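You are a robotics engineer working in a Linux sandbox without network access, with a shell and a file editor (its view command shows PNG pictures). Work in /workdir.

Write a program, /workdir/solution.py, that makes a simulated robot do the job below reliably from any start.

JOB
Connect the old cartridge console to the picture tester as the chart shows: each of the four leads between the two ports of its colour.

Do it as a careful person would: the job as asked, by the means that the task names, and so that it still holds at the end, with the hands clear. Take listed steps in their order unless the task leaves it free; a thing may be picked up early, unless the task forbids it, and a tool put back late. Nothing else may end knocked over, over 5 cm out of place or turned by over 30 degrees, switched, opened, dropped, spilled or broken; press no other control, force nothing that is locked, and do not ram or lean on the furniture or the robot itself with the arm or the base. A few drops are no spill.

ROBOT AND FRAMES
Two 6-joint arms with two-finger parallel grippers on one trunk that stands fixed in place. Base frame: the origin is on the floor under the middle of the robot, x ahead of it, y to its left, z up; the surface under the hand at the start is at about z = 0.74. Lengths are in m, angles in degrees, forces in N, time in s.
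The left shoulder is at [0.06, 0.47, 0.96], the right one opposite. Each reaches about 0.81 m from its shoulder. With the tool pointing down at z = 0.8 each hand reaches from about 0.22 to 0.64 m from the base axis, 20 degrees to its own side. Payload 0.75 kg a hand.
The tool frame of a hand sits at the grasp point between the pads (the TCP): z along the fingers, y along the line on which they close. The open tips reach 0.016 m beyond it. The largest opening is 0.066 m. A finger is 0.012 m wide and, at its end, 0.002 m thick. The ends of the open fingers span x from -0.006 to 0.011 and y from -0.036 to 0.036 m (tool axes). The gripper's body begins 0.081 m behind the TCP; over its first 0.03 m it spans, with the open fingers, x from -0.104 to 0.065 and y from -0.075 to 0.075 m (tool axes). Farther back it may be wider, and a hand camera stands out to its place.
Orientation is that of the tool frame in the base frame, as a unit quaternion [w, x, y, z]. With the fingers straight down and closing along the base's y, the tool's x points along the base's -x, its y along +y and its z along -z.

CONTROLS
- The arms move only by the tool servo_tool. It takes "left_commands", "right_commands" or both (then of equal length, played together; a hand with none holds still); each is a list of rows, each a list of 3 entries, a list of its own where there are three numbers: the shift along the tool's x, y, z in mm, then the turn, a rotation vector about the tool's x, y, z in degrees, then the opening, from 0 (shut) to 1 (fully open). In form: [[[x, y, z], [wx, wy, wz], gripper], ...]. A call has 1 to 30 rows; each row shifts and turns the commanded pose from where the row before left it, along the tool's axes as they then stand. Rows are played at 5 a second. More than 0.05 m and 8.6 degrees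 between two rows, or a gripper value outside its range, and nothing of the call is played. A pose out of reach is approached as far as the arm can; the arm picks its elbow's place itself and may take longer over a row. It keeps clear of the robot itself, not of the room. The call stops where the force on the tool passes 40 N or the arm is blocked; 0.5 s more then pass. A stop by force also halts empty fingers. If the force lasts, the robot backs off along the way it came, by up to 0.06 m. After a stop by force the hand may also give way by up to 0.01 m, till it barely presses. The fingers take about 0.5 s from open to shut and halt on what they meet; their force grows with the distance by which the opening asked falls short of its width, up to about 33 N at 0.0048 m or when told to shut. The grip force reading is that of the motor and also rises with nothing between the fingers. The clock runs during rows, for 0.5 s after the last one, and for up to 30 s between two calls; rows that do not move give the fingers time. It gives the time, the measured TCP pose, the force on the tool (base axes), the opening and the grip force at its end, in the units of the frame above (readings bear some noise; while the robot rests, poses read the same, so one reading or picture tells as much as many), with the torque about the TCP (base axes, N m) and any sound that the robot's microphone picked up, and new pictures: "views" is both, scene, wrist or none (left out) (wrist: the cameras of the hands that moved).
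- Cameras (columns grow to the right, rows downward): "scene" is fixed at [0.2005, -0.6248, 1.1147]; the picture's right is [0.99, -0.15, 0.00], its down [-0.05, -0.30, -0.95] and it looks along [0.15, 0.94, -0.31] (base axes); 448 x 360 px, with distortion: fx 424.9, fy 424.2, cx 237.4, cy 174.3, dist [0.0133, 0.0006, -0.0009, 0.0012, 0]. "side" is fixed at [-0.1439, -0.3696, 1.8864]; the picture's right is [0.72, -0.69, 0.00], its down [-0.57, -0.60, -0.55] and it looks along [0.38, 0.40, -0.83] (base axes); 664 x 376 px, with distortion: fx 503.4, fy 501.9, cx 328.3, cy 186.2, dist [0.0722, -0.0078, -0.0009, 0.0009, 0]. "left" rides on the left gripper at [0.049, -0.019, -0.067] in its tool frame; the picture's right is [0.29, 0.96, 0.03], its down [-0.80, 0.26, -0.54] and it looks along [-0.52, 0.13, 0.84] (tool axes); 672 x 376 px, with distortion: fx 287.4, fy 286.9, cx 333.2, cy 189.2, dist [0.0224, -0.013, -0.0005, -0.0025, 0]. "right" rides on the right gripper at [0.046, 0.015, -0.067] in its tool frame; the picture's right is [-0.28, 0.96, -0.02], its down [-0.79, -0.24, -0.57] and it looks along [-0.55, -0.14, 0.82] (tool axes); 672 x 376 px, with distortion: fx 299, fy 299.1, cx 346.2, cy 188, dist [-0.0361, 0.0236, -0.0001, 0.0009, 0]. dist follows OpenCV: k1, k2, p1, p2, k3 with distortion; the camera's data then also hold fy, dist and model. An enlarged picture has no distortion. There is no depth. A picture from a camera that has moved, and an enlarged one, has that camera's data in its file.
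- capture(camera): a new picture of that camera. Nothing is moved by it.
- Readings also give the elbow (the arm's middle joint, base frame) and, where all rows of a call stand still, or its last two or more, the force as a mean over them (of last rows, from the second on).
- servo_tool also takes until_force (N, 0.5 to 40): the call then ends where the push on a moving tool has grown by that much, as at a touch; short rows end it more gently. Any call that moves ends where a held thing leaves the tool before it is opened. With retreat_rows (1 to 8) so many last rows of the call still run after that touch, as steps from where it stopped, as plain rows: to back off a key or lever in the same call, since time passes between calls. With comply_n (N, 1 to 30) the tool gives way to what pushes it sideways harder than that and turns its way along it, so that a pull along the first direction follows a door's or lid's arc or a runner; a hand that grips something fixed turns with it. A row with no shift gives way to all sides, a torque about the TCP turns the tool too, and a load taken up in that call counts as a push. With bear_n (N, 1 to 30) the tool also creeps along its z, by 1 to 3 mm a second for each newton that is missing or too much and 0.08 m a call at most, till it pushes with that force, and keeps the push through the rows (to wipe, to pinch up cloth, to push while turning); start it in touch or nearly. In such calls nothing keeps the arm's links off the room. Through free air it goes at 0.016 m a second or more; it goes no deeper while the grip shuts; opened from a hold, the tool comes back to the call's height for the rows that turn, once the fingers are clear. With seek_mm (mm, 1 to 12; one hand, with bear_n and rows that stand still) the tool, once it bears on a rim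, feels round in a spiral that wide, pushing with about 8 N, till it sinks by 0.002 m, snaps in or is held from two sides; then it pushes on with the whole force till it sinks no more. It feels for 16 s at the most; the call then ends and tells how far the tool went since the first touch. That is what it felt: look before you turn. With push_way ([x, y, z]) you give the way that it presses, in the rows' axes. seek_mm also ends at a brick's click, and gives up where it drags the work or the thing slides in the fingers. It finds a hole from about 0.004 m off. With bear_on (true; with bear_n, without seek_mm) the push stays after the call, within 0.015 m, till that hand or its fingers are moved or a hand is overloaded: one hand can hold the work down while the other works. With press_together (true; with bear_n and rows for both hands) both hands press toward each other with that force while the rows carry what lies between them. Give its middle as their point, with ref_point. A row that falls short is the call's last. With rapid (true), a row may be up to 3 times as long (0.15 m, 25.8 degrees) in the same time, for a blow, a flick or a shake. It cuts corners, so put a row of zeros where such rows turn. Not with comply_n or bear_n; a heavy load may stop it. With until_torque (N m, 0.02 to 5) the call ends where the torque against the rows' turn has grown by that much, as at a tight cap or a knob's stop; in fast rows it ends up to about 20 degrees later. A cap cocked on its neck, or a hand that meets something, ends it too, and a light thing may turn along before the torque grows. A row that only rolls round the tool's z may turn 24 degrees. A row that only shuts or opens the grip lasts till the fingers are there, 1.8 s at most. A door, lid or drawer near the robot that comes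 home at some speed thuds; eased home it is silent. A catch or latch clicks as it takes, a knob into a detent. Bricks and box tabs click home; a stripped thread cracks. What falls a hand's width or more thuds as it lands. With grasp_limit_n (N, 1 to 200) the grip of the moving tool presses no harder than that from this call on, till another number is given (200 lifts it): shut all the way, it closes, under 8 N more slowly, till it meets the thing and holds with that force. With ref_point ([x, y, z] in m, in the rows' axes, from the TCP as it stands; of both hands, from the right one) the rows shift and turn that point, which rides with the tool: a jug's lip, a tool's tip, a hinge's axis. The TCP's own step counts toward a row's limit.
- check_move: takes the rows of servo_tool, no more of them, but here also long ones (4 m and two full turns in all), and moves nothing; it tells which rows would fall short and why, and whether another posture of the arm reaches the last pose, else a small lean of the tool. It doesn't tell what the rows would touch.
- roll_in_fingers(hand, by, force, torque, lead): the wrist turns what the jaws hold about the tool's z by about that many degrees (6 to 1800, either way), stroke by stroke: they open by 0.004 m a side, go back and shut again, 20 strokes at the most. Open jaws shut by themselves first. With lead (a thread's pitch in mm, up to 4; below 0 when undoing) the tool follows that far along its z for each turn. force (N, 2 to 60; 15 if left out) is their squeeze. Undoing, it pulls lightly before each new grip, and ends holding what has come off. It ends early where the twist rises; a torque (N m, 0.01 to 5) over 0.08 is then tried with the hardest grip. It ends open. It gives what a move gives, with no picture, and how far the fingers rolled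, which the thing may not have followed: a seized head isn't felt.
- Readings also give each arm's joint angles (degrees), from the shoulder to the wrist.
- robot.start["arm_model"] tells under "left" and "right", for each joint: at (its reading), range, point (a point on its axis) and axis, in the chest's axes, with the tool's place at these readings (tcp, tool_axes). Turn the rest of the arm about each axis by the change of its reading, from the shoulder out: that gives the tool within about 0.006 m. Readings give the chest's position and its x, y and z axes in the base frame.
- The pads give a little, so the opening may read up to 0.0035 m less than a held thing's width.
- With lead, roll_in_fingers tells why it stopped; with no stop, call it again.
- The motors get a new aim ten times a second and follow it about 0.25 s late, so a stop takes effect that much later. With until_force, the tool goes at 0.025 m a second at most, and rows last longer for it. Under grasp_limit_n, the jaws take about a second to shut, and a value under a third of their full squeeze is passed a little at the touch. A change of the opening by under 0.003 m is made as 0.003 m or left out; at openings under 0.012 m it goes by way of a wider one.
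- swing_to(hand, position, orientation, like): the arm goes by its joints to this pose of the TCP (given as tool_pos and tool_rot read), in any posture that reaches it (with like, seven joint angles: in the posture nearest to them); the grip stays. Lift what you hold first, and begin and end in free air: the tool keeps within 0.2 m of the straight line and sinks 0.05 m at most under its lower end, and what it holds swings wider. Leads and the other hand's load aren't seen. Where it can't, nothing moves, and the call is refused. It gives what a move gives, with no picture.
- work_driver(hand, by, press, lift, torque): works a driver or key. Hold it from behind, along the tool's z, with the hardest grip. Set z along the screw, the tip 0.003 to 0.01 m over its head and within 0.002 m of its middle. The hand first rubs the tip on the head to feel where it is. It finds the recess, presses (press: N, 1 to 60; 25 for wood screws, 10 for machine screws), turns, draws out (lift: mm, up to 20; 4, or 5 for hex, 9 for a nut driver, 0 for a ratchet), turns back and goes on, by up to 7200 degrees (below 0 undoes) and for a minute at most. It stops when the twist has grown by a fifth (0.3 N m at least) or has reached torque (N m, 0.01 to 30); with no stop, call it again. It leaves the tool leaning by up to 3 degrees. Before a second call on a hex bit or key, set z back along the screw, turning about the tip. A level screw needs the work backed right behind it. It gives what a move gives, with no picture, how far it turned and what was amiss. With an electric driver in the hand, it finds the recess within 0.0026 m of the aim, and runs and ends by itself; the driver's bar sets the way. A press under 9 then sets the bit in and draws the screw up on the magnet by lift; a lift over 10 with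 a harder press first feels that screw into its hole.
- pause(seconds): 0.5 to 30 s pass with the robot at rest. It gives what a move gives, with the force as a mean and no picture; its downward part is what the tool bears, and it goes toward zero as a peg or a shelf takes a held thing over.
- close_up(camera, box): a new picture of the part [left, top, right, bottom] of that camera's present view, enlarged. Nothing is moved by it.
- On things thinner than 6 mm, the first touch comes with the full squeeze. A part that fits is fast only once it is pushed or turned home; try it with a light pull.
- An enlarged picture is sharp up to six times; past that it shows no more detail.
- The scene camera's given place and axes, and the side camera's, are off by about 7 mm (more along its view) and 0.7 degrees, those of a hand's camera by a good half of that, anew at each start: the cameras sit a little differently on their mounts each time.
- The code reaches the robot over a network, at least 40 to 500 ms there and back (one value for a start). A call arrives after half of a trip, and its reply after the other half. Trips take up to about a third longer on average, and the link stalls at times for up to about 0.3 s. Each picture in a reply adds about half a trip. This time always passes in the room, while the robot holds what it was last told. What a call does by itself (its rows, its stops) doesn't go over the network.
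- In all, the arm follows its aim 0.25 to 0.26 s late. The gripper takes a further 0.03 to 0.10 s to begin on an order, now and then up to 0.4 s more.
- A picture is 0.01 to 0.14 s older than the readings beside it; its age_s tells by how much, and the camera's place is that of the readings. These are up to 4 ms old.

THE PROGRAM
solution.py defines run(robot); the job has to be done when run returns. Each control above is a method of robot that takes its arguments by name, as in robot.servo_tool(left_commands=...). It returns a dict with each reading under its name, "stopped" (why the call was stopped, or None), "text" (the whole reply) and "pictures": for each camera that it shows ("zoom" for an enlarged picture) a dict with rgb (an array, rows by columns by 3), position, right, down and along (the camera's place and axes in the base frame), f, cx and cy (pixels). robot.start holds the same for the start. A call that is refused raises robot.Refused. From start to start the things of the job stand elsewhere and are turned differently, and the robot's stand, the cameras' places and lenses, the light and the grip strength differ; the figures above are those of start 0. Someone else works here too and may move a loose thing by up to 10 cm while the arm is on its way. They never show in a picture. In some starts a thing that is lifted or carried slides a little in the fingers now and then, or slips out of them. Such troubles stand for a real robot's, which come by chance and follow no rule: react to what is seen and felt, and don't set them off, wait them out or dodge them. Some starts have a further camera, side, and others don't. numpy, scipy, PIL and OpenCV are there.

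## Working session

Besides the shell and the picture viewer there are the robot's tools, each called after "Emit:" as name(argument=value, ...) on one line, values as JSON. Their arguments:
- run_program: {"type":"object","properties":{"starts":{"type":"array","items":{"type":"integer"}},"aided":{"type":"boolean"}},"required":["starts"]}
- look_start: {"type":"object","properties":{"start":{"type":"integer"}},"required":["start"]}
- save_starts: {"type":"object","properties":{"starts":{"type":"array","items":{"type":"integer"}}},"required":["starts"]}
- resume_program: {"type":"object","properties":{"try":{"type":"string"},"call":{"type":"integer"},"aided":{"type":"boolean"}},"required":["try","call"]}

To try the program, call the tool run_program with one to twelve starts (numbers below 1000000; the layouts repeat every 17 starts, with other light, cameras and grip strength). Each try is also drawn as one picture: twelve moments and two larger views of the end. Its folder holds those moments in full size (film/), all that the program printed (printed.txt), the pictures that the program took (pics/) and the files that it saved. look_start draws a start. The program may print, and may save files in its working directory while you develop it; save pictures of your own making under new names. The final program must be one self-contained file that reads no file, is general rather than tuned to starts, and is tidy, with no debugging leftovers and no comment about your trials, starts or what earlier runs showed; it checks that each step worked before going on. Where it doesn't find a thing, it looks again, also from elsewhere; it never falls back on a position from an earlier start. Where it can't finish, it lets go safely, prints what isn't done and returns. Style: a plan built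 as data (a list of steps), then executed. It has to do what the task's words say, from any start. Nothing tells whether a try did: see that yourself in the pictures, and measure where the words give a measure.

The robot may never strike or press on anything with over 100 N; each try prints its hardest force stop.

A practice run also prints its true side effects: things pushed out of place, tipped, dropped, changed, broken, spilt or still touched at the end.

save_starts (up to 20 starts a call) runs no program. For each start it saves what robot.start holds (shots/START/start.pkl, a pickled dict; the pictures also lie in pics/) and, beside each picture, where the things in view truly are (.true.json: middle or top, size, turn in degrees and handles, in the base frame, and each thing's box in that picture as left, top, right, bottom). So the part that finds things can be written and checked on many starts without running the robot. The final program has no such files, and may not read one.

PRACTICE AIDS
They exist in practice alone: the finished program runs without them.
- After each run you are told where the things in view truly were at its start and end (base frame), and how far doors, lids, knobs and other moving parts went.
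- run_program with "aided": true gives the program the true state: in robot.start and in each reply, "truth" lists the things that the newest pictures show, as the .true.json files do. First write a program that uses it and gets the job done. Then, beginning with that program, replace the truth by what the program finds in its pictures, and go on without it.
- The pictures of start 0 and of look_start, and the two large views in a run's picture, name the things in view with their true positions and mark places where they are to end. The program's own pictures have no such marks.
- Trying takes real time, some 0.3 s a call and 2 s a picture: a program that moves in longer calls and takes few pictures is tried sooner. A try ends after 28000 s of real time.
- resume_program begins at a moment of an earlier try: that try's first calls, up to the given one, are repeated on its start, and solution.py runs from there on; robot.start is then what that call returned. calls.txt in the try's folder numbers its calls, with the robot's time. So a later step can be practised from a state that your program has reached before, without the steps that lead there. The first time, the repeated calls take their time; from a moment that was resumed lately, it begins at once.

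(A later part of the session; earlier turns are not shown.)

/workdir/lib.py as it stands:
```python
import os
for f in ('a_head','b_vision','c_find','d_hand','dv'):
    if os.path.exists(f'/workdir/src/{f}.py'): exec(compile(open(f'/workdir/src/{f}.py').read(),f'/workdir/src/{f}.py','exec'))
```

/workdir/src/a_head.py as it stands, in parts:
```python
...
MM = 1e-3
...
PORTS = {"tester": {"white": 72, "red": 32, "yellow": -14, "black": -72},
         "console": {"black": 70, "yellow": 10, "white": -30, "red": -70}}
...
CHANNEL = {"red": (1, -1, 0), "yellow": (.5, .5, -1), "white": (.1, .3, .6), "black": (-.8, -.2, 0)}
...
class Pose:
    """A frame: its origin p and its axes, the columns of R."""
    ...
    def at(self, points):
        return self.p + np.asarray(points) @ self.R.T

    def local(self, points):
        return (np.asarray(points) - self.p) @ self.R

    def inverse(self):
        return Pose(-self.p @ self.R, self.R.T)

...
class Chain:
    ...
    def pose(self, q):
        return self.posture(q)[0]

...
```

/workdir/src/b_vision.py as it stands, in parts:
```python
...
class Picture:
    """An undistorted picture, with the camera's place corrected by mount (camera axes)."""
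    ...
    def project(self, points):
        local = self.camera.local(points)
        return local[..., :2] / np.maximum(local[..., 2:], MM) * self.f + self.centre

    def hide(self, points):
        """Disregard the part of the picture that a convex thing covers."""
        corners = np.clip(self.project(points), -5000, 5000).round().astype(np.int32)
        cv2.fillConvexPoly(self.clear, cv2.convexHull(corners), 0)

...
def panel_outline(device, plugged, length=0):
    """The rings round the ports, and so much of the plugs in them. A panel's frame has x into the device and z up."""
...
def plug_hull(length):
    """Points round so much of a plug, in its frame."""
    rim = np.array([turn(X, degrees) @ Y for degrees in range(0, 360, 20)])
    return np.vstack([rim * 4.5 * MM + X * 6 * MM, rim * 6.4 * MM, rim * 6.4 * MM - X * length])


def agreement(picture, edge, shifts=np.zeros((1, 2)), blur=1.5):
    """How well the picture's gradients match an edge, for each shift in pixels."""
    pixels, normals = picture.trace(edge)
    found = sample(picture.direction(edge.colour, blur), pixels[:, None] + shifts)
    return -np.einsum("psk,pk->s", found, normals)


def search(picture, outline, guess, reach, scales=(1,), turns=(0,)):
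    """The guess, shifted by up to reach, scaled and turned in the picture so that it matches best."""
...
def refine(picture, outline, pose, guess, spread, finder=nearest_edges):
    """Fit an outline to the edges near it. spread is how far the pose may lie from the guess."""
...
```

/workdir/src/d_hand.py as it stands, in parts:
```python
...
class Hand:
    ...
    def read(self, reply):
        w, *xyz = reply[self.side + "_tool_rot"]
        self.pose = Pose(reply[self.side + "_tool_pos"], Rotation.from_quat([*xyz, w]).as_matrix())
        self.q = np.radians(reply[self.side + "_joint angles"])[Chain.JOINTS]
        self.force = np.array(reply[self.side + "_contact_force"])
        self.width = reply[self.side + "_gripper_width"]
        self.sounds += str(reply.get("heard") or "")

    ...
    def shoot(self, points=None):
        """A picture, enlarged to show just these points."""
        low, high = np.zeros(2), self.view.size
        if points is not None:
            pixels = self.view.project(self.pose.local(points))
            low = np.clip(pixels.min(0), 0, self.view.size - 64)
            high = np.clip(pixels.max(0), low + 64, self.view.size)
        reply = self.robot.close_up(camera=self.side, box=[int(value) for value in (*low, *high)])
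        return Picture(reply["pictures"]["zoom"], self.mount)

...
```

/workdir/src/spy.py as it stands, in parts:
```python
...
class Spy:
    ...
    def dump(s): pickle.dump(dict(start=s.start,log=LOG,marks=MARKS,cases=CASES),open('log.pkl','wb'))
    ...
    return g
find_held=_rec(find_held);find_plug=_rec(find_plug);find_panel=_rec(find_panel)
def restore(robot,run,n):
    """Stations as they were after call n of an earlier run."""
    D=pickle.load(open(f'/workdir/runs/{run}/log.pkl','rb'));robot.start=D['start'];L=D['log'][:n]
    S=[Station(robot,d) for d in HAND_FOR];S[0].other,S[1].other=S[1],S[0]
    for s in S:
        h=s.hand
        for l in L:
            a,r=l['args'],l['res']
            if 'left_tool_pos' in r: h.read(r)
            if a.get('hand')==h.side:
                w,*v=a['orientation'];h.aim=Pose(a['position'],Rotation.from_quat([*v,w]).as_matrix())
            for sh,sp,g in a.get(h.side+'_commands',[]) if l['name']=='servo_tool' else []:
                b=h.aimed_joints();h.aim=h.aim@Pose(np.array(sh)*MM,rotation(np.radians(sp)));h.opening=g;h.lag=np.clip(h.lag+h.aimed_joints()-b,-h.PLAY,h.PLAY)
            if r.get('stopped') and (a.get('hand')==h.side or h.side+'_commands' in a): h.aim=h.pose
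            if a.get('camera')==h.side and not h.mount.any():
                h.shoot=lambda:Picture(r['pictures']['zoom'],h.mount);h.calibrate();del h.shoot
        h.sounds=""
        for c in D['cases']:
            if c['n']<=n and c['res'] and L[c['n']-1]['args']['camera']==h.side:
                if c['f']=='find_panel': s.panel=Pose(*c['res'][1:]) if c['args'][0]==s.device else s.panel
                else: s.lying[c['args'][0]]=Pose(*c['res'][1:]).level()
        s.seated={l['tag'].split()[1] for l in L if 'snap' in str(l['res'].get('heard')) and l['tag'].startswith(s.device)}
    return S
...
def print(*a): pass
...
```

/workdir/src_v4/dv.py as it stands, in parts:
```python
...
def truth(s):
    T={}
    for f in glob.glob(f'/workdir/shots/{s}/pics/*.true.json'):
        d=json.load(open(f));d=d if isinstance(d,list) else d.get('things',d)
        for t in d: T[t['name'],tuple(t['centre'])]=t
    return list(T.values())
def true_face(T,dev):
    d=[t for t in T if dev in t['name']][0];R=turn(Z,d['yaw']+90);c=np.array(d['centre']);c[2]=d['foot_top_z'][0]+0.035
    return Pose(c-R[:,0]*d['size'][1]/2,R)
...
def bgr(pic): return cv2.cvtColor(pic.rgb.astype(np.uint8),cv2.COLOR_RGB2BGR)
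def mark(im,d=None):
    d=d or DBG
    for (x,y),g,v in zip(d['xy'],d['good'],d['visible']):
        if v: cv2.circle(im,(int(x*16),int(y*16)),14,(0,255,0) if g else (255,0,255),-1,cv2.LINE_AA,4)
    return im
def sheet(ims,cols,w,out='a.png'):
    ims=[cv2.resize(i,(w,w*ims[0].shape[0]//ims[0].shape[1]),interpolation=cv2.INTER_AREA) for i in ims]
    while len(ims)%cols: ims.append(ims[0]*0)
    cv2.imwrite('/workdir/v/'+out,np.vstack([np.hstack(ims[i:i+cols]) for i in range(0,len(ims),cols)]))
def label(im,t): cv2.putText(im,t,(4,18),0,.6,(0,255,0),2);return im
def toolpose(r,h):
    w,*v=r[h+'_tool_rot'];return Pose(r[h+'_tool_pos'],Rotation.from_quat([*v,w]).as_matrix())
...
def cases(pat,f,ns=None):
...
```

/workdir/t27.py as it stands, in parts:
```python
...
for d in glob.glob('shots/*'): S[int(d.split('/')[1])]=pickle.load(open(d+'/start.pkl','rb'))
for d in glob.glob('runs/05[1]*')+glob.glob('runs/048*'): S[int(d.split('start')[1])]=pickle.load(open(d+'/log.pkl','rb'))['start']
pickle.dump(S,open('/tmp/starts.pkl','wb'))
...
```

```bash
cd /workdir && cat > t29.py <<'EOF'
# collect port pictures with their guesses
exec(open('lib.py').read())
from multiprocessing import Pool
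def old(picture,outline,guess):
    fits=[]
    for reach, steps in ((6 * MM, np.arange(-1, 2)), (15 * MM, np.arange(-3, 4))):
        start = search(picture, outline, guess, reach, 1 + 0.04 * steps, 2 * steps)
        fits.append(refine(picture, outline, start, guess, np.full(6, 0.01)))
        if fits[-1].share > 0.7: break
    return max(fits,key=lambda f:f.count)
def one(d):
    D=pickle.load(open(d+'/log.pkl','rb'));C={c['n']:c for c in D['cases']};PN={m[0] for m in D['marks'] if m[1].endswith(' port')}
    panel={};seated={};out=[];first=False
    for l in D['log']:
        n=l['n']
        if 'left_tool_pos' in l['res']: last=l['res']
        if l['name']!='close_up': continue
        h=l['args']['camera'];shot=l['res']['pictures']['zoom'];c=C.get(n)
        if c:
            P=Picture(shot,np.zeros(3));mount=(c['cam']-P.camera.p)@P.camera.R
            if c['f']=='find_panel':
                seated[h]=c['args'][1]
                if c['res']: panel[h]=Pose(*c['res'][1:]);first=True
            if c['f']=='find_held' and c['res']: held=toolpose(last,h).inverse()@Pose(*c['res'][1:])
        if n in PN:
            dev,col=l['tag'].split();P=Picture(shot,mount);H=toolpose(last,h)@held;P.hide(H.at(plug_hull(.04)))
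            f=old(P,panel_outline(dev,seated[h]),panel[h])
            if first or f.share<.75 or n%7==0: out.append(dict(s=d[5:].replace('_start',':'),n=n,dev=dev,col=col,seated=seated[h],shot=shot,mount=mount,H=(H.p,H.R),guess=(panel[h].p,panel[h].R),old=(f.pose.p,f.pose.R,f.share,f.count),first=first))
            first=False
            if f.share>.5 and f.count>30: panel[h]=f.pose
    return out
R=sum(Pool(8).map(one,glob.glob('runs/051*')+glob.glob('runs/048*')),[]);pickle.dump(R,open('/tmp/ports.pkl','wb'));print(len(R))
for r in R:
    if r['first']:
        Q=Pose(Y*PORTS[r['dev']][r['col']]*MM);d=(Pose(*r['guess'])@Q).local((Pose(*r['old'][:2])@Q).p)
        print(r['s'][4:],r['dev'][0]+r['col'][0],(d*1000).round().astype(int),r['old'][3],'%.1f'%r['old'][2],end='|')
EOF
nproc; OMP_NUM_THREADS=1 python3 t29.py | tr -s ' '
```

```text
2
178
28 cy [ 2 -2 2] 184 0.9|28 cr [ 1 -2 4] 128 0.8|28 cb [ 2 -2 3] 73 1.0|28 cw [ 1 -2 3] 105 0.9|28 tw [-2 3 -3] 21 0.2|24 cb [-1 -3 6] 106 1.0|24 cw [ 0 -5 1] 191 0.9|24 cy [ 1 -5 5] 110 0.9|24 cr [-1 -4 4] 101 0.9|24 ty [-2 0 2] 196 1.0|24 tw [-2 0 4] 121 0.8|24 tr [-3 0 3] 116 1.0|24 tb [-3 0 3] 73 1.0|19 cy [1 1 5] 163 0.9|19 cy [1 1 4] 168 0.9|19 cb [0 1 4] 73 1.0|19 cw [2 1 6] 160 0.9|18 cb [7 5 4] 103 0.9|18 cw [7 9 4] 125 0.8|18 cy [6 5 5] 110 0.9|18 cr [7 7 6] 63 0.8|18 tw [-5 0 2] 8 0.2|18 tw [-5 1 4] 16 0.3|18 tw [-6 -1 5] 21 0.3|18 tw [-6 -4 11] 20 0.3|18 tw [ 0 -1 0] 45 0.8|18 ty [-4 5 -1] 128 0.9|18 tr [-4 4 -1] 72 0.8|18 tb [-4 6 3] 56 1.0|26 cw [ 1 -1 1] 177 0.8|26 cy [ 0 -1 1] 138 0.9|26 cb [-2 0 7] 73 1.0|26 cr [ 0 -1 2] 63 0.8|26 ty [-1 0 0] 194 0.9|26 tw [ 0 0 -2] 113 0.8|25 cw [ 2 -4 4] 166 0.8|25 cr [ 2 -6 7] 110 0.9|25 cy [ 3 -6 5] 132 0.9|25 cb [ 2 -6 5] 65 1.0|25 ty [-2 -1 2] 148 0.9|25 tb [-3 -2 5] 69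 1.0|25 tw [-7 -8 6] 15 0.2|25 tw [ 4 3 -2] 13 0.2|25 tw [ 7 7 -15] 35 0.5|25 tr [-1 -2 2] 109 0.8|25 tw [5 0 4] 20 0.4|23 cb [0 0 3] 82 0.8|23 cw [-1 0 6] 99 0.7|23 cy [-1 0 2] 113 0.9|23 cr [0 0 1] 44 0.9|23 cr [-1 0 6] 43 0.8|23 tw [-3 -3 6] 21 0.3|23 tw [ 1 -1 1] 58 0.8|23 ty [ 2 -1 4] 128 0.9|22 cb [-1 4 0] 107 0.9|22 cw [-1 6 -2] 186 0.9|22 cr [0 4 2] 89 0.9|22 cy [-1 4 0] 117 0.9|22 tw [ 6 0 -4] 33 0.4|22 tw [0 1 1] 104 0.7|22 ty [1 0 3] 130 0.8|22 tr [1 1 3] 86 0.8|22 tb [2 1 4] 73 1.0|34 cy [-2 -3 1] 143 0.8|34 cw [-1 -5 2] 120 0.8|34 cb [-1 -5 1] 73 1.0|34 cr [-2 -2 1] 59 0.8|34 tw [-1 1 0] 117 0.8|34 tw [-1 1 0] 110 0.8|34 tw [-1 1 0] 114 0.9|34 tb [-2 2 3] 110 0.9|34 ty [0 2 1] 140 0.9|34 tr [-1 1 -1] 101 0.9|26 cw [ 1 -1 1] 162 0.8|26 cy [ 0 -2 1] 135 0.9|26 cb [ 0 -2 1] 73 1.0|23 cb [0 0 3] 86 0.8|23 cw [-2 1 4] 105 0.8|23 cy [-2 0 2] 118 0.9|23 cr [-1 0 2] 54 0.8|25 cw [ 2 -4 5] 167 0.8|25 cr [ 1 -5 6] 109 0.8|25 cy [ 3 -6 5] 130 0.9|
```

```bash
cd /workdir && cat > t30.py <<'EOF'
exec(open('lib.py').read())
R=pickle.load(open('/tmp/ports.pkl','rb'))
W=[r for r in R if r['col']=='white' and r['old'][2]>.65];ims=[];seen=set()
for r in W:
    k=(r['s'],r['dev'],r['first'])
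    if k in seen or (r['dev']=='console' and len([q for q in seen if q[1]=='console'])>3): continue
    seen.add(k);P=Picture(r['shot'],r['mount']);pan=Pose(*r['old'][:2]);c=P.project(pan.at(Y*PORTS[r['dev']]['white']*MM))
    s=3;M=np.float32([[s,0,200-s*c[0]],[0,s,120-s*c[1]]]);im=cv2.warpAffine(bgr(P),M,(400,240),flags=cv2.INTER_CUBIC)
    for e in panel_outline(r['dev'],r['seated'])(pan,P.camera.p):
        for x,y in (P.project(e.points)-c)*s+(200,120): cv2.circle(im,(int(x*16),int(y*16)),14,(0,255,0),-1,cv2.LINE_AA,4)
    ims.append(label(im,'%s %s %d'%(r['s'],r['dev'],r['n'])))
sheet(ims[:12],4,400)
EOF
python3 t30.py
```

```text
(no output)
```

View /workdir/v/a.png

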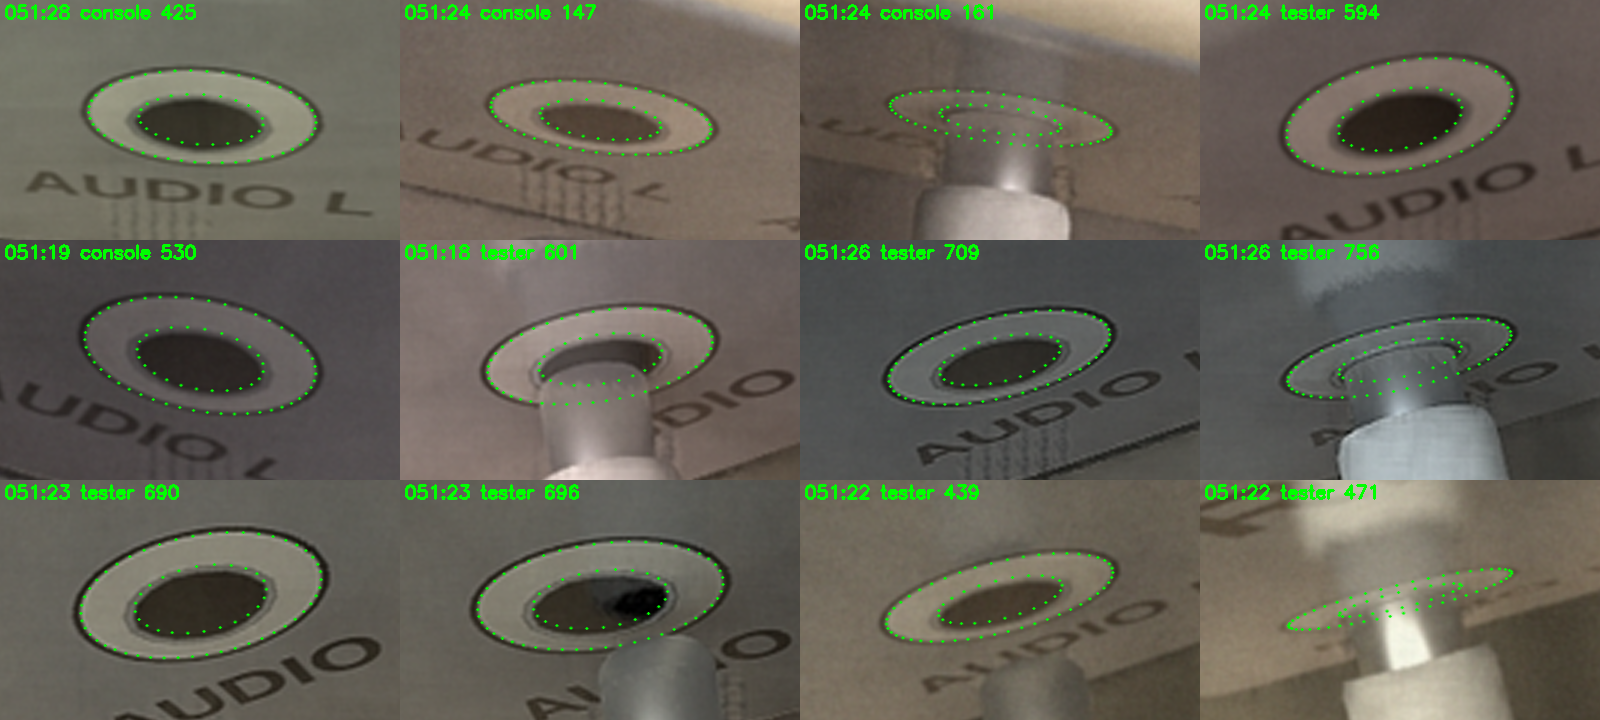

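```bash
cd /workdir && cat > t31.py <<'EOF'
exec(open('lib.py').read())
import time
R=pickle.load(open('/tmp/ports.pkl','rb'))
def find_port(picture, device, plugged, colour, guess):
    middle=Pose(Y*PORTS[device][colour]*MM);whole=panel_outline(device,plugged)
    outline=lambda pose,eye: whole(pose@middle.inverse(),eye)
    guess=guess@middle;fits=[]
    for ahead,reach in ((0,4),(3,6),(-3,6),(6,8),(-6,8),(0,15)):
        start=search(picture,outline,guess@Pose(X*ahead*MM),reach*MM,1+.025*np.arange(-3,4))
        start=search(picture,outline,start,2*MM,1+.02*np.arange(-2,3),(-1.5,0,1.5))
        fits.append(refine(picture,outline,start,guess,np.full(6,.01)))
        if fits[-1].share>.7 and fits[-1].count>30: break
    b=max(fits,key=lambda f:f.count*f.share);return b,len(fits),outline
ims=[]
for r in R:
    if r['old'][2]>.7: continue
    P=Picture(r['shot'],r['mount']);P.hide(Pose(*r['H']).at(plug_hull(.04)));t=time.time()
    f,k,ol=find_port(P,r['dev'],r['seated'],r['col'],Pose(*r['guess']));Q=Pose(Y*PORTS[r['dev']][r['col']]*MM)
    print(r['s'],r['n'],r['dev'],r['col'],'old %d %.2f'%r['old'][:1:-1],'new %d %.2f'%(f.count,f.share),k,((Pose(*r['guess'])@Q).local(f.pose.p)*1000).round(1),'%.1fs'%(time.time()-t))
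    if r['old'][2]<.6:
        refine(P,ol,f.pose,f.pose,np.full(6,1e-6));ims.append(label(mark(bgr(P))[:200,150:550].copy(),'%s %d'%(r['s'],r['n'])))
sheet(ims[:16],4,400)
EOF
python3 t31.py
```

```text
051:28 544 tester white old 21 0.18 new 12 1.00 6 [ 2.1 -0.7  2.7] 5.5s
051:24 179 console white old 113 0.66 new 113 0.66 6 [ 0.7 -0.6  0.3] 5.3s
051:24 182 console white old 105 0.62 new 104 0.62 6 [-0.4 -0.4 -0.1] 5.4s
051:19 176 console yellow old 129 0.69 new 136 0.74 6 [-0.4  1.2 -0.2] 5.7s
051:19 179 console yellow old 125 0.66 new 126 0.67 6 [-0.5  0.6  0.2] 5.4s
051:18 461 tester white old 8 0.20 new 45 0.73 3 [-3.8  6.6 -1.8] 2.6s
051:18 524 tester white old 16 0.33 new 40 0.69 6 [-3.1  5.6 -0.1] 5.5s
051:18 586 tester white old 21 0.32 new 57 0.79 3 [-2.6  5.9 -0.6] 2.7s
051:18 590 tester white old 20 0.29 new 54 0.75 1 [-0.5 -0.2  1.8] 0.9s
051:25 594 tester white old 15 0.21 new 50 0.78 1 [ 1.  -1.2 -1.6] 0.8s
051:25 707 tester white old 13 0.21 new 46 0.73 1 [ 0.4 -1.6 -0.7] 0.8s
051:25 827 tester white old 35 0.49 new 54 0.75 1 [ 0.6 -2.2 -2.1] 0.8s
051:25 992 tester white old 20 0.35 new 28 0.72 6 [ 0.8 -9.7  9.5] 4.0s
051:23 627 tester white old 21 0.29 new 56 0.78 1 [ 1.6 -0.8  1.8] 0.9s
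051:22 432 tester white old 33 0.35 new 67 0.76 2 [5.  0.2 0.7] 1.9s
051:22 471 tester white old 68 0.68 new 68 0.68 6 [-0.1 -0.   0.2] 5.5s
051:22 477 tester white old 60 0.61 new 60 0.61 6 [ 0.1 -0.3  0.1] 5.6s
051:22 480 tester white old 48 0.52 new 48 0.52 6 [-0.2  0.5 -0. ] 5.4s
048:26 272 console black old 25 0.47 new 43 0.90 2 [-0.1  0.8 -0.2] 1.3s
```

View /workdir/v/a.png

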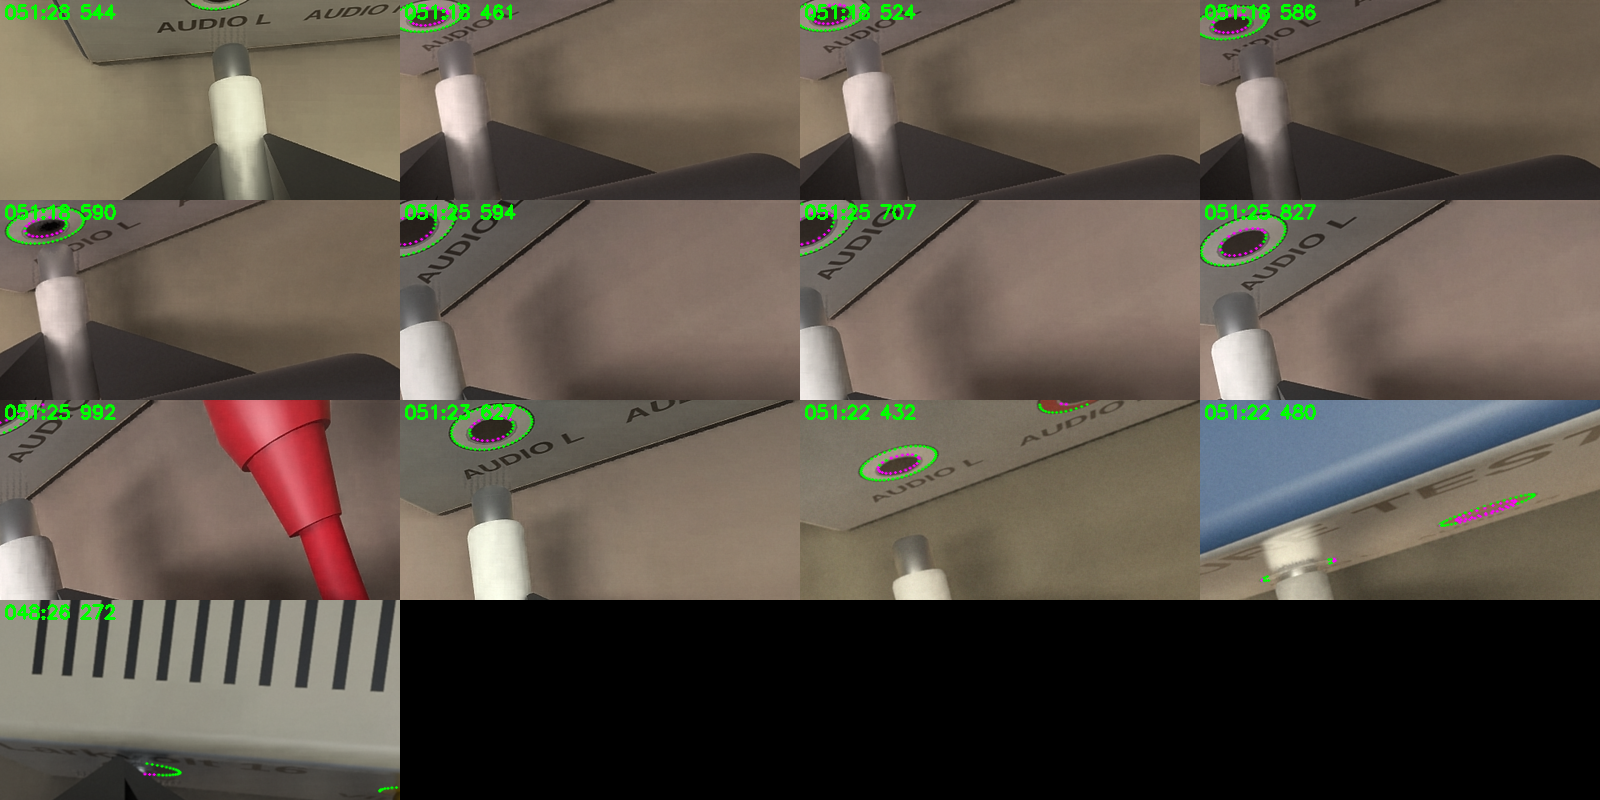

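```bash
cd /workdir && cat > t32.py <<'EOF'
import glob,re,sys,numpy as np
num=lambda s:[float(x) for x in s.split()]
def attempts(g):
  for d in sorted(glob.glob(f'runs/{g}*'),key=lambda d:int(d.split('start')[1])):
    A=None;st={}
    for l in list(open(d+'/out.txt'))+['== end x']:
        if (l.startswith('==') or ' steer ' in l or 'SETBACK' in l or ' seated ' in l) and A:
            A['ok']=' seated ' in l;yield A;A=None
        if l.startswith('=='): tag=d.split('start')[1]+l.split()[1][0]+l.split()[2][0]
        if ' held ' in l:
            h=num(re.search(r'held \[(.*?)\]',l).group(1));t=np.radians(float(re.search(r'tilt (\S+)',l).group(1)))
            st['ahead']=-(h[0]*np.cos(t)+(h[2]-16)*np.sin(t))
        if ' port ' in l:
            st.update(d=num(re.search(r' d\[(.*?)\]',l).group(1)),tip=num(re.search(r'tip\[(.*?)\]',l).group(1)),ang=num(re.search(r'ang\[(.*?)\]',l).group(1)),F=num(re.search(r'F\[(.*?)\]',l).group(1)))
            if A and st['tip'][0]>-5: A['S'][A['k']]=dict(st)
        if ' regrip ' in l and A: A['re'].append(A['k'])
        m=re.search(r' push (\d+) ',l)
        if m:
            if not A: A=dict(tag=tag,S={0:dict(st)},k=0,re=[])
            A['k']+=1
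if __name__=='__main__':
  for g in sys.argv[1:]:
    L=list(attempts(g))
    for A in L:
        S=[A['S'][k] for k in sorted(A['S'])]
        print(A['tag'],'+' if A['ok'] else 'FAIL',' '.join('%.1f'%s['tip'][0] for s in S),'|F',*['%d'%-s['F'][0] for s in S],'|sl %.0f cr %.0f an %.0f'%(sum(s['d'][0] for s in S[1:]),S[-1]['ahead']-S[0]['ahead'],max(abs(s['ang'][1]) for s in S)),'in',S[0]['tip'][1:],A['re'] or '')
    print(g,len(L),'ok',sum(A['ok'] for A in L),'strokes',np.mean([A['k'] for A in L if A['ok']]))
EOF
python3 t32.py 051
```

```text
Traceback (most recent call last):
  File "/workdir/t32.py", line 23, in <module>
    L=list(attempts(g))
  File "/workdir/t32.py", line 14, in attempts
    st.update(d=num(re.search(r' d\[(.*?)\]',l).group(1)),tip=num(re.search(r'tip\[(.*?)\]',l).group(1)),ang=num(re.search(r'ang\[(.*?)\]',l).group(1)),F=num(re.search(r'F\[(.*?)\]',l).group(1)))
                    ^^^^^^^^^^^^^^^^^^^^^^^^^^^^^^^^^
AttributeError: 'NoneType' object has no attribute 'group'
```

```bash
cd /workdir && sed -i "s/if ' port ' in l:/if ' port d[' in l:/" t32.py && python3 t32.py 051
```

```text
18cb + 2.8 6.7 |F 6 3 |sl -0 cr 0 an 2 in [0.1, -2.2] 
18cw + 0.0 2.1 3.7 |F 9 4 -2 |sl -0 cr -0 an 4 in [-0.7, -0.0] 
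18cy + 1.8 1.8 3.0 2.7 4.3 |F 7 7 -1 0 0 |sl -1 cr 1 an 4 in [-0.8, -1.3] 
18cr + 0.9 1.5 2.1 1.2 1.9 2.6 4.1 |F 3 5 3 4 4 4 4 |sl 0 cr 0 an 4 in [0.4, -0.2] 
18tw + -0.1 2.9 5.8 |F 8 1 5 |sl -0 cr -0 an 2 in [0.4, -0.4] 
18ty + 1.6 3.6 5.8 |F 7 4 -1 |sl -0 cr 0 an 2 in [0.1, -0.5] 
18tr + 1.2 1.9 3.0 5.5 |F 2 1 5 7 |sl -1 cr 1 an 6 in [-0.0, -1.1] 
18tb + 1.2 3.3 5.1 5.7 7.4 |F 7 0 -2 4 -2 |sl -0 cr -0 an 2 in [1.0, -0.8] 
19cy FAIL 0.5 1.7 2.1 1.5 1.7 1.1 1.4 -3.6 |F 5 8 3 5 3 6 3 1 |sl -0 cr 2 an 6 in [-0.6, -0.4] 
19cy FAIL 1.1 2.6 3.6 3.4 3.8 3.9 3.3 2.9 3.6 3.7 3.3 -2.8 |F 5 8 0 8 1 6 6 6 -1 4 5 -1 |sl -2 cr 6 an 9 in [-0.4, -0.1] 
19cy FAIL 3.0 1.3 2.2 2.7 |F 7 2 2 3 |sl 0 cr -0 an 2 in [-1.0, -1.0] 
19cy FAIL 2.3 4.3 3.9 |F 4 5 4 |sl 0 cr 0 an 3 in [0.9, 5.2] 
19cy + 1.2 2.1 3.3 3.4 3.9 4.0 4.3 4.1 6.1 |F 9 9 0 8 -1 5 1 8 3 |sl -0 cr 1 an 3 in [-1.3, -0.6] 
19cb + 2.0 4.4 4.6 4.8 5.5 7.2 |F 7 5 6 2 7 2 |sl -1 cr -0 an 2 in [-0.2, -0.7] 
19cw FAIL 1.0 1.4 1.8 1.7 2.0 1.8 3.0 3.6 4.3 5.0 9.0 |F 3 6 3 7 3 8 4 6 5 7 1 |sl 0 cr 2 an 5 in [-1.2, -0.4] 
22cb + 2.8 5.7 |F 3 5 |sl 0 cr 0 an 6 in [-0.3, -1.3] 
22cw FAIL 0.8 -3.8 |F 1 2 |sl 0 cr -0 an 0 in [-0.6, -1.2] 
22cw + 1.1 2.0 3.6 |F 6 5 3 |sl -0 cr 0 an 2 in [-0.9, -0.8] 
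22cr + 1.8 2.7 3.9 5.6 |F 8 5 2 1 |sl -0 cr 0 an 5 in [-0.3, -0.6] 
22cy + 1.2 2.3 4.4 |F 3 4 2 |sl -0 cr -0 an 7 in [-1.1, -1.2] 
22tw + 1.3 3.3 3.8 4.2 4.5 |F 7 1 6 2 4 |sl 5 cr -3 an 7 in [-0.1, 0.8] 
22ty + 1.8 4.5 |F 7 2 |sl 0 cr -0 an 4 in [0.1, -0.9] 
22tr + 1.4 2.7 4.1 |F 4 5 7 |sl 0 cr 1 an 1 in [0.6, -0.7] 
22tb + 1.2 3.3 4.6 6.2 |F 0 -3 -2 2 |sl -0 cr -1 an 6 in [-0.3, -1.7] 
23cb + 2.5 4.9 6.3 7.4 |F 6 6 2 -1 |sl -0 cr -0 an 2 in [0.2, -1.1] 
23cw + 0.9 0.8 3.4 |F 0 2 -1 |sl -0 cr 0 an 1 in [0.3, 0.6] 
23cy + 1.5 2.8 4.0 6.3 |F 6 5 1 1 |sl -2 cr 0 an 2 in [0.0, -0.4] 
23cr FAIL 0.7 1.2 0.9 -3.1 |F 9 6 1 -2 |sl 1 cr -0 an 2 in [-0.4, -0.7] 
23cr FAIL 0.7 0.7 1.5 0.6 0.2 0.5 0.8 -3.3 |F 2 5 2 4 3 5 3 -2 |sl 2 cr -0 an 12 in [0.5, -1.1] 
23cr FAIL 0.2 -2.7 |F 1 -1 |sl -1 cr -1 an 1 in [0.8, -2.5] 
23cr FAIL 0.2 0.2 |F 1 3 |sl 0 cr 0 an 0 in [-0.4, 1.2] 
23cr + 1.3 1.8 2.8 3.3 4.0 4.8 |F 3 8 4 9 8 3 |sl -0 cr 0 an 2 in [0.2, 0.0] 
23tw + 1.1 2.5 3.0 3.7 |F 3 4 4 1 |sl -0 cr 0 an 2 in [0.0, 0.8] 
23ty FAIL 1.8 3.4 3.4 3.8 3.1 6.8 |F 3 3 4 3 1 3 |sl -1 cr 4 an 16 in [0.6, -0.6] 
24cb FAIL 1.7 -4.1 |F 1 2 |sl -1 cr -0 an 0 in [-0.5, -0.9] 
24cb + 2.8 3.7 5.7 7.6 |F -1 0 3 2 |sl -4 cr -1 an 6 in [-0.2, -1.1] 
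24cw + 1.9 2.7 3.9 4.3 3.8 3.9 4.2 4.8 |F 5 5 4 5 3 7 2 9 |sl -0 cr 4 an 10 in [-0.5, 0.1] 
24cy + 1.5 3.3 5.1 6.4 |F 8 4 6 1 |sl -2 cr -0 an 5 in [0.4, -1.3] 
24cr FAIL 1.4 1.1 -3.3 |F 4 3 2 |sl -0 cr 0 an 0 in [-0.4, -1.1] 
24cr + 1.1 2.7 3.9 4.8 |F 2 4 1 3 |sl -0 cr -0 an 4 in [-0.1, -0.7] 
24ty + 2.3 5.6 |F 10 1 |sl -0 cr 0 an 5 in [0.5, -1.0] 
24tw + 0.4 2.3 4.4 |F 7 2 5 |sl -0 cr -0 an 0 in [0.0, -0.3] 
24tr + 1.8 5.0 |F 10 0 |sl -0 cr 0 an 1 in [0.3, -0.9] 
24tb + 2.5 1.6 2.7 4.1 4.9 5.6 7.9 |F -1 3 5 0 -3 8 -3 |sl -0 cr -0 an 5 in [0.5, -1.0] 
25cw + 0.8 3.2 5.4 |F 7 5 6 |sl -1 cr 0 an 2 in [-0.3, -0.8] 
25cr + 1.4 3.4 6.0 |F 7 6 6 |sl -1 cr 1 an 2 in [0.1, -0.2] 
25cy + 1.2 3.9 5.0 6.1 |F 7 5 0 5 |sl -0 cr 0 an 1 in [-0.8, -0.8] 
25cb + 2.2 5.3 |F 4 7 |sl -0 cr -0 an 3 in [0.2, -1.1] 
25ty FAIL 0.6 1.1 1.3 1.0 0.9 0.4 0.6 -3.7 |F 4 1 4 3 4 4 6 2 |sl -0 cr 1 an 3 in [0.1, -0.6] 
25ty + 0.9 2.3 3.4 3.5 3.7 4.0 |F 4 3 6 5 5 8 |sl -0 cr 1 an 2 in [0.1, -1.0] 
25tb + 2.1 4.9 6.5 8.3 |F 1 -1 0 2 |sl -0 cr -0 an 5 in [-0.2, -1.0] 
25tr + 1.5 1.5 1.5 1.4 1.6 1.9 2.0 3.6 |F 3 1 4 4 3 2 8 3 |sl -0 cr -0 an 3 in [1.2, -0.7] 
26cw + 0.4 1.6 2.9 3.8 6.2 |F 7 8 1 7 5 |sl -2 cr 0 an 4 in [-1.0, -0.4] 
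26cy + 1.3 1.0 1.6 1.2 3.2 5.2 |F -2 1 -1 6 2 2 |sl 0 cr 1 an 7 in [-0.3, -1.5] 
26cb + 3.1 7.4 |F 6 -1 |sl 0 cr -1 an 3 in [-0.2, -1.3] 
26cr + 1.7 2.0 2.9 3.9 |F 6 6 3 6 |sl 1 cr 0 an 7 in [-0.6, -0.9] 
26ty + 1.2 1.2 2.7 4.3 |F 1 1 2 2 |sl -0 cr 0 an 4 in [0.4, -0.6] 
26tw FAIL 0.7 -3.2 |F 2 -1 |sl -0 cr 0 an 0 in [0.0, -0.6] 
26tw + 1.0 2.4 4.2 5.4 |F 3 4 5 3 |sl 1 cr 1 an 5 in [0.4, -0.1] 
28cy + 1.5 1.3 2.3 4.1 |F 1 3 3 5 |sl -2 cr 0 an 1 in [0.3, -1.0] 
28cr FAIL 2.1 -3.4 |F 5 1 |sl -0 cr 1 an 1 in [-0.3, -0.9] 
28cr FAIL 1.4 -3.9 |F 0 2 |sl -0 cr -0 an 0 in [-0.9, -0.6] 
28cr + 1.3 1.7 1.6 2.7 5.2 |F 2 5 4 5 1 |sl -1 cr 1 an 2 in [-0.7, -1.4] 
28cb FAIL 2.3 5.3 5.9 6.4 |F 2 9 3 1 |sl -1 cr 0 an 7 in [-0.3, -1.7] 
28cw + 1.3 1.4 2.6 3.3 |F 7 5 0 8 |sl 0 cr -0 an 2 in [-0.3, -0.0] 
051 65 ok 47 strokes 4.170212765957447
```

```bash
cd /workdir && grep -c "EVENT close_up" runs/051*/out.txt | tr '\n' ' '; cat > t33.py <<'EOF'
exec(open('lib.py').read())
for d in sorted(glob.glob('runs/051*'))[:4]:
    D=pickle.load(open(d+'/log.pkl','rb'));L=D['log']
    for i,l in enumerate(L):
        if 'snap' in str(l['res'].get('heard')):
            h='left' if 'left_commands' in l['args'] else 'right';p0=np.array(l['res'][h+'_tool_pos'])
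            print(d[-2:],l['tag'][:12],*['%s F%s'%(((np.array(k['res'][h+'_tool_pos'])-p0)*1000).round().astype(int),np.round(k['res'][h+'_contact_force']).astype(int)) for k in L[i:i+3]],'shift',(toolpose(l['res'],h).R@np.sum([r[0] for r in L[i+1]['args'][h+'_commands']],0)).round())
def emp(picture, device, panel, colour):
    def match(plugged):
        outline = panel_outline(device, plugged, 14 * MM)
        edges = [edge for edge in outline(panel, picture.camera.p) if edge.colour == colour]
        scores = sum(agreement(picture, edge, np.array([*product(range(-2, 3), repeat=2)]), 1) for edge in edges)
        return scores.max() / sum(len(edge.points) for edge in edges)
    return match([]) - match([colour])
V={}
for s,n,pic,a,res in cases('051*','find_panel'):
    if res and a[3]==.04:
        for c in CHANNEL:
            e=emp(pic,a[0],res,c);V.setdefault((c,c in a[1]),[]).append((round(float(e),2),s,n))
for k in sorted(V): v=sorted(V[k]);print(k,len(v),v[:4],v[-2:])
EOF
python3 t33.py | tr -s ' '
```

```text
runs/051_start18/out.txt:0 runs/051_start19/out.txt:0 runs/051_start22/out.txt:0 runs/051_start23/out.txt:0 runs/051_start24/out.txt:0 runs/051_start25/out.txt:0 runs/051_start26/out.txt:0 runs/051_start28/out.txt:0 18 console blac [0 0 0] F[-5 0 4] [0 0 0] F[-1 1 8] [-2 1 -3] F[0 1 1] shift [-6. 1. -8.]
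18 console whit [0 0 0] F[ 1 -1 -4] [0 0 0] F[ 0 -1 4] [-1 0 -2] F[ 0 -1 1] shift [-6. 2. -9.]
18 console yell [0 0 0] F[ 4 -2 -7] [0 0 0] F[2 0 6] [-1 1 -2] F[ 0 -1 2] shift [ -8. -1. -10.]
18 console red [0 0 0] F[-4 -3 -4] [0 0 0] F[ 2 -2 2] [-1 1 -2] F[0 0 1] shift [-15. -11. -10.]
18 tester white [0 0 0] F[ 0 2 -2] [0 0 0] F[1 0 4] [-1 -2 -5] F[0 0 0] shift [-16. 2. -20.]
18 tester yello [0 0 0] F[-4 -1 5] [0 0 0] F[-4 -3 9] [-1 -2 -7] F[ 0 -2 1] shift [ -9. 1. -14.]
18 tester red [0 0 0] F[-3 -3 -7] [0 0 0] F[1 0 6] [-2 -2 -4] F[0 0 1] shift [-15. -2. -19.]
18 tester black [0 0 0] F[-4 0 3] [0 0 0] F[-2 -2 8] [-1 -1 -4] F[0 0 1] shift [ -9. 1. -13.]
19 console yell [0 0 0] F[-7 5 -1] [0 0 0] F[-2 2 7] [-1 0 0] F[-1 2 0] shift [-15. -3. -14.]
19 console blac [0 0 0] F[-6 1 4] [0 0 0] F[-3 2 8] [-1 0 0] F[-1 2 0] shift [-10. 0. -16.]
22 console blac [0 0 0] F[-4 0 1] [ 0 0 -1] F[1 0 4] [-1 1 -3] F[-1 1 2] shift [ -9. 2. -12.]
22 console whit [0 0 0] F[-1 0 -6] [ 0 -1 0] F[-3 1 7] [-1 1 -4] F[ 0 -1 2] shift [-10. 3. -13.]
22 console red [0 0 0] F[-4 -1 4] [0 0 0] F[-2 2 7] [-1 1 -3] F[0 0 1] shift [-11. 1. -13.]
22 console yell [0 0 0] F[-2 0 -7] [-1 0 -2] F[ 2 -2 1] [-1 1 -2] F[-1 1 0] shift [-10. 2. -11.]
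22 tester white [0 0 0] F[ 1 7 -2] [0 0 0] F[0 1 4] [-2 -2 -4] F[ 0 -1 0] shift [-16. 8. -11.]
22 tester yello [0 0 0] F[-4 -1 -1] [0 0 0] F[-2 0 4] [ 0 0 -2] F[0 0 1] shift [-7. -1. -7.]
22 tester red [0 0 0] F[-4 1 4] [0 0 0] F[-2 -2 7] [ 0 -1 -2] F[0 0 2] shift [-11. 1. -13.]
22 tester black [0 0 0] F[ 2 3 -6] [0 0 0] F[0 0 3] [-1 0 -2] F[1 0 1] shift [-8. 4. -7.]
23 console blac [0 0 0] F[-3 -2 3] [0 0 0] F[-3 0 6] [-1 1 -1] F[1 1 2] shift [-6. -1. -7.]
23 console whit [0 0 0] F[-1 -1 -6] [0 0 0] F[0 0 4] [-1 0 -1] F[0 0 1] shift [-9. -1. -9.]
23 console yell [0 0 0] F[-6 -2 4] [0 0 0] F[-6 2 8] [-1 1 -2] F[0 1 1] shift [-7. -4. -8.]
23 console red [0 0 0] F[-7 0 4] [0 0 0] F[-2 1 8] [-1 1 -3] F[0 0 1] shift [-11. -6. -10.]
23 tester white [0 0 0] F[-1 3 -4] [0 0 0] F[1 0 5] [-2 -2 -6] F[0 0 2] shift [-18. 5. -15.]
('black', False) 27 [(-0.04, '28', 304), (-0.04, '28', 387), (-0.02, '28', 365), (0.4, '25', 10)] [(0.7, '26', 19), (0.73, '24', 9)]
('black', True) 14 [(-0.13, '22', 670), (-0.1, '23', 489), (-0.1, '24', 795), (-0.09, '18', 888)] [(-0.04, '22', 680), (0.01, '25', 621)]
('red', False) 30 [(0.52, '25', 20), (0.56, '23', 219), (0.57, '19', 271), (0.57, '19', 657)] [(0.66, '19', 10), (0.66, '28', 19)]
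('red', True) 11 [(-0.55, '24', 795), (-0.49, '22', 670), (-0.38, '18', 878), (-0.37, '24', 805)] [(-0.28, '28', 304), (-0.12, '25', 938)]
('white', False) 32 [(-0.5, '19', 657), (-0.27, '28', 9), (0.42, '26', 19), (0.43, '25', 20)] [(0.63, '23', 10), (0.65, '28', 19)]
('white', True) 9 [(-0.67, '18', 878), (-0.65, '23', 489), (-0.62, '23', 219), (-0.62, '25', 948)] [(-0.48, '22', 680), (-0.41, '24', 805)]
('yellow', False) 22 [(0.58, '25', 20), (0.6, '23', 219), (0.61, '22', 9), (0.61, '24', 19)] [(0.66, '23', 10), (0.67, '23', 652)]
('yellow', True) 19 [(-0.64, '24', 795), (-0.63, '26', 485), (-0.62, '25', 948), (-0.6, '24', 805)] [(-0.31, '25', 853), (-0.25, '22', 670)]
```

```bash
cd /workdir && cat > t34.py <<'EOF'
exec(open('lib.py').read())
R=pickle.load(open('/tmp/ports.pkl','rb'));seen=set()
for s,n,pic,a,res in cases('051*','find_panel'):
    if res and a[3]==.04 and n<25:
        r=[r for r in R if r['s']=='051:'+s and r['dev']==a[0] and r['old'][2]>.7]
        t=true_face(truth(int(s)%17),a[0])
        print(s,a[0],'true-explore',((t.p-res.p)*1000).round(),'close-explore',r and ((r[0]['old'][0]-res.p)*1000).round())
for hole in (4.2,4.35,4.5,4.68):
    HOLE=hole*MM;c=[]
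    for r in R:
        if r['col']=='white' and r['first'] and r['old'][2]>.65:
            P=Picture(r['shot'],r['mount']);P.hide(Pose(*r['H']).at(plug_hull(.04)));p=Pose(*r['old'][:2]);c.append(refine(P,panel_outline(r['dev'],r['seated']),p,p,np.full(6,.01)).count)
    print(hole,np.mean(c))
EOF
python3 t34.py | tr -s ' '
```

```text
18 tester true-explore [-10. -6. -8.] close-explore [-5. 0. -6.]
18 console true-explore [ 1. -39. 13.] close-explore [ 0. -8. 7.]
19 tester true-explore [ 6. 11. 17.] close-explore []
19 console true-explore [ 4. -2. 12.] close-explore [ 1. -1. 11.]
22 tester true-explore [-11. 17. 3.] close-explore [-7. 2. 1.]
22 console true-explore [21. 11. 13.] close-explore [ 4. 3. 11.]
23 tester true-explore [-4. 12. 12.] close-explore [-2. 0. 4.]
23 console true-explore [-9. 0. 2.] close-explore [-1. 4. 4.]
24 tester true-explore [-4. -8. 8.] close-explore [-6. -3. 4.]
24 console true-explore [-22. -12. 4.] close-explore [-8. -4. -2.]
25 tester true-explore [-5. -7. 12.] close-explore [-5. -1. 7.]
25 console true-explore [-23. -23. 10.] close-explore [-13. 0. 6.]
26 tester true-explore [-1. -3. -2.] close-explore [-2. -2. -0.]
26 console true-explore [ 5. -6. 7.] close-explore [ 3. -4. 5.]
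28 tester true-explore [ 6. 14. 15.] close-explore []
28 console true-explore [ -6. -16. 6.] close-explore [-4. -4. 3.]
4.2 126.85
4.35 127.4
4.5 128.15
4.68 127.05
```

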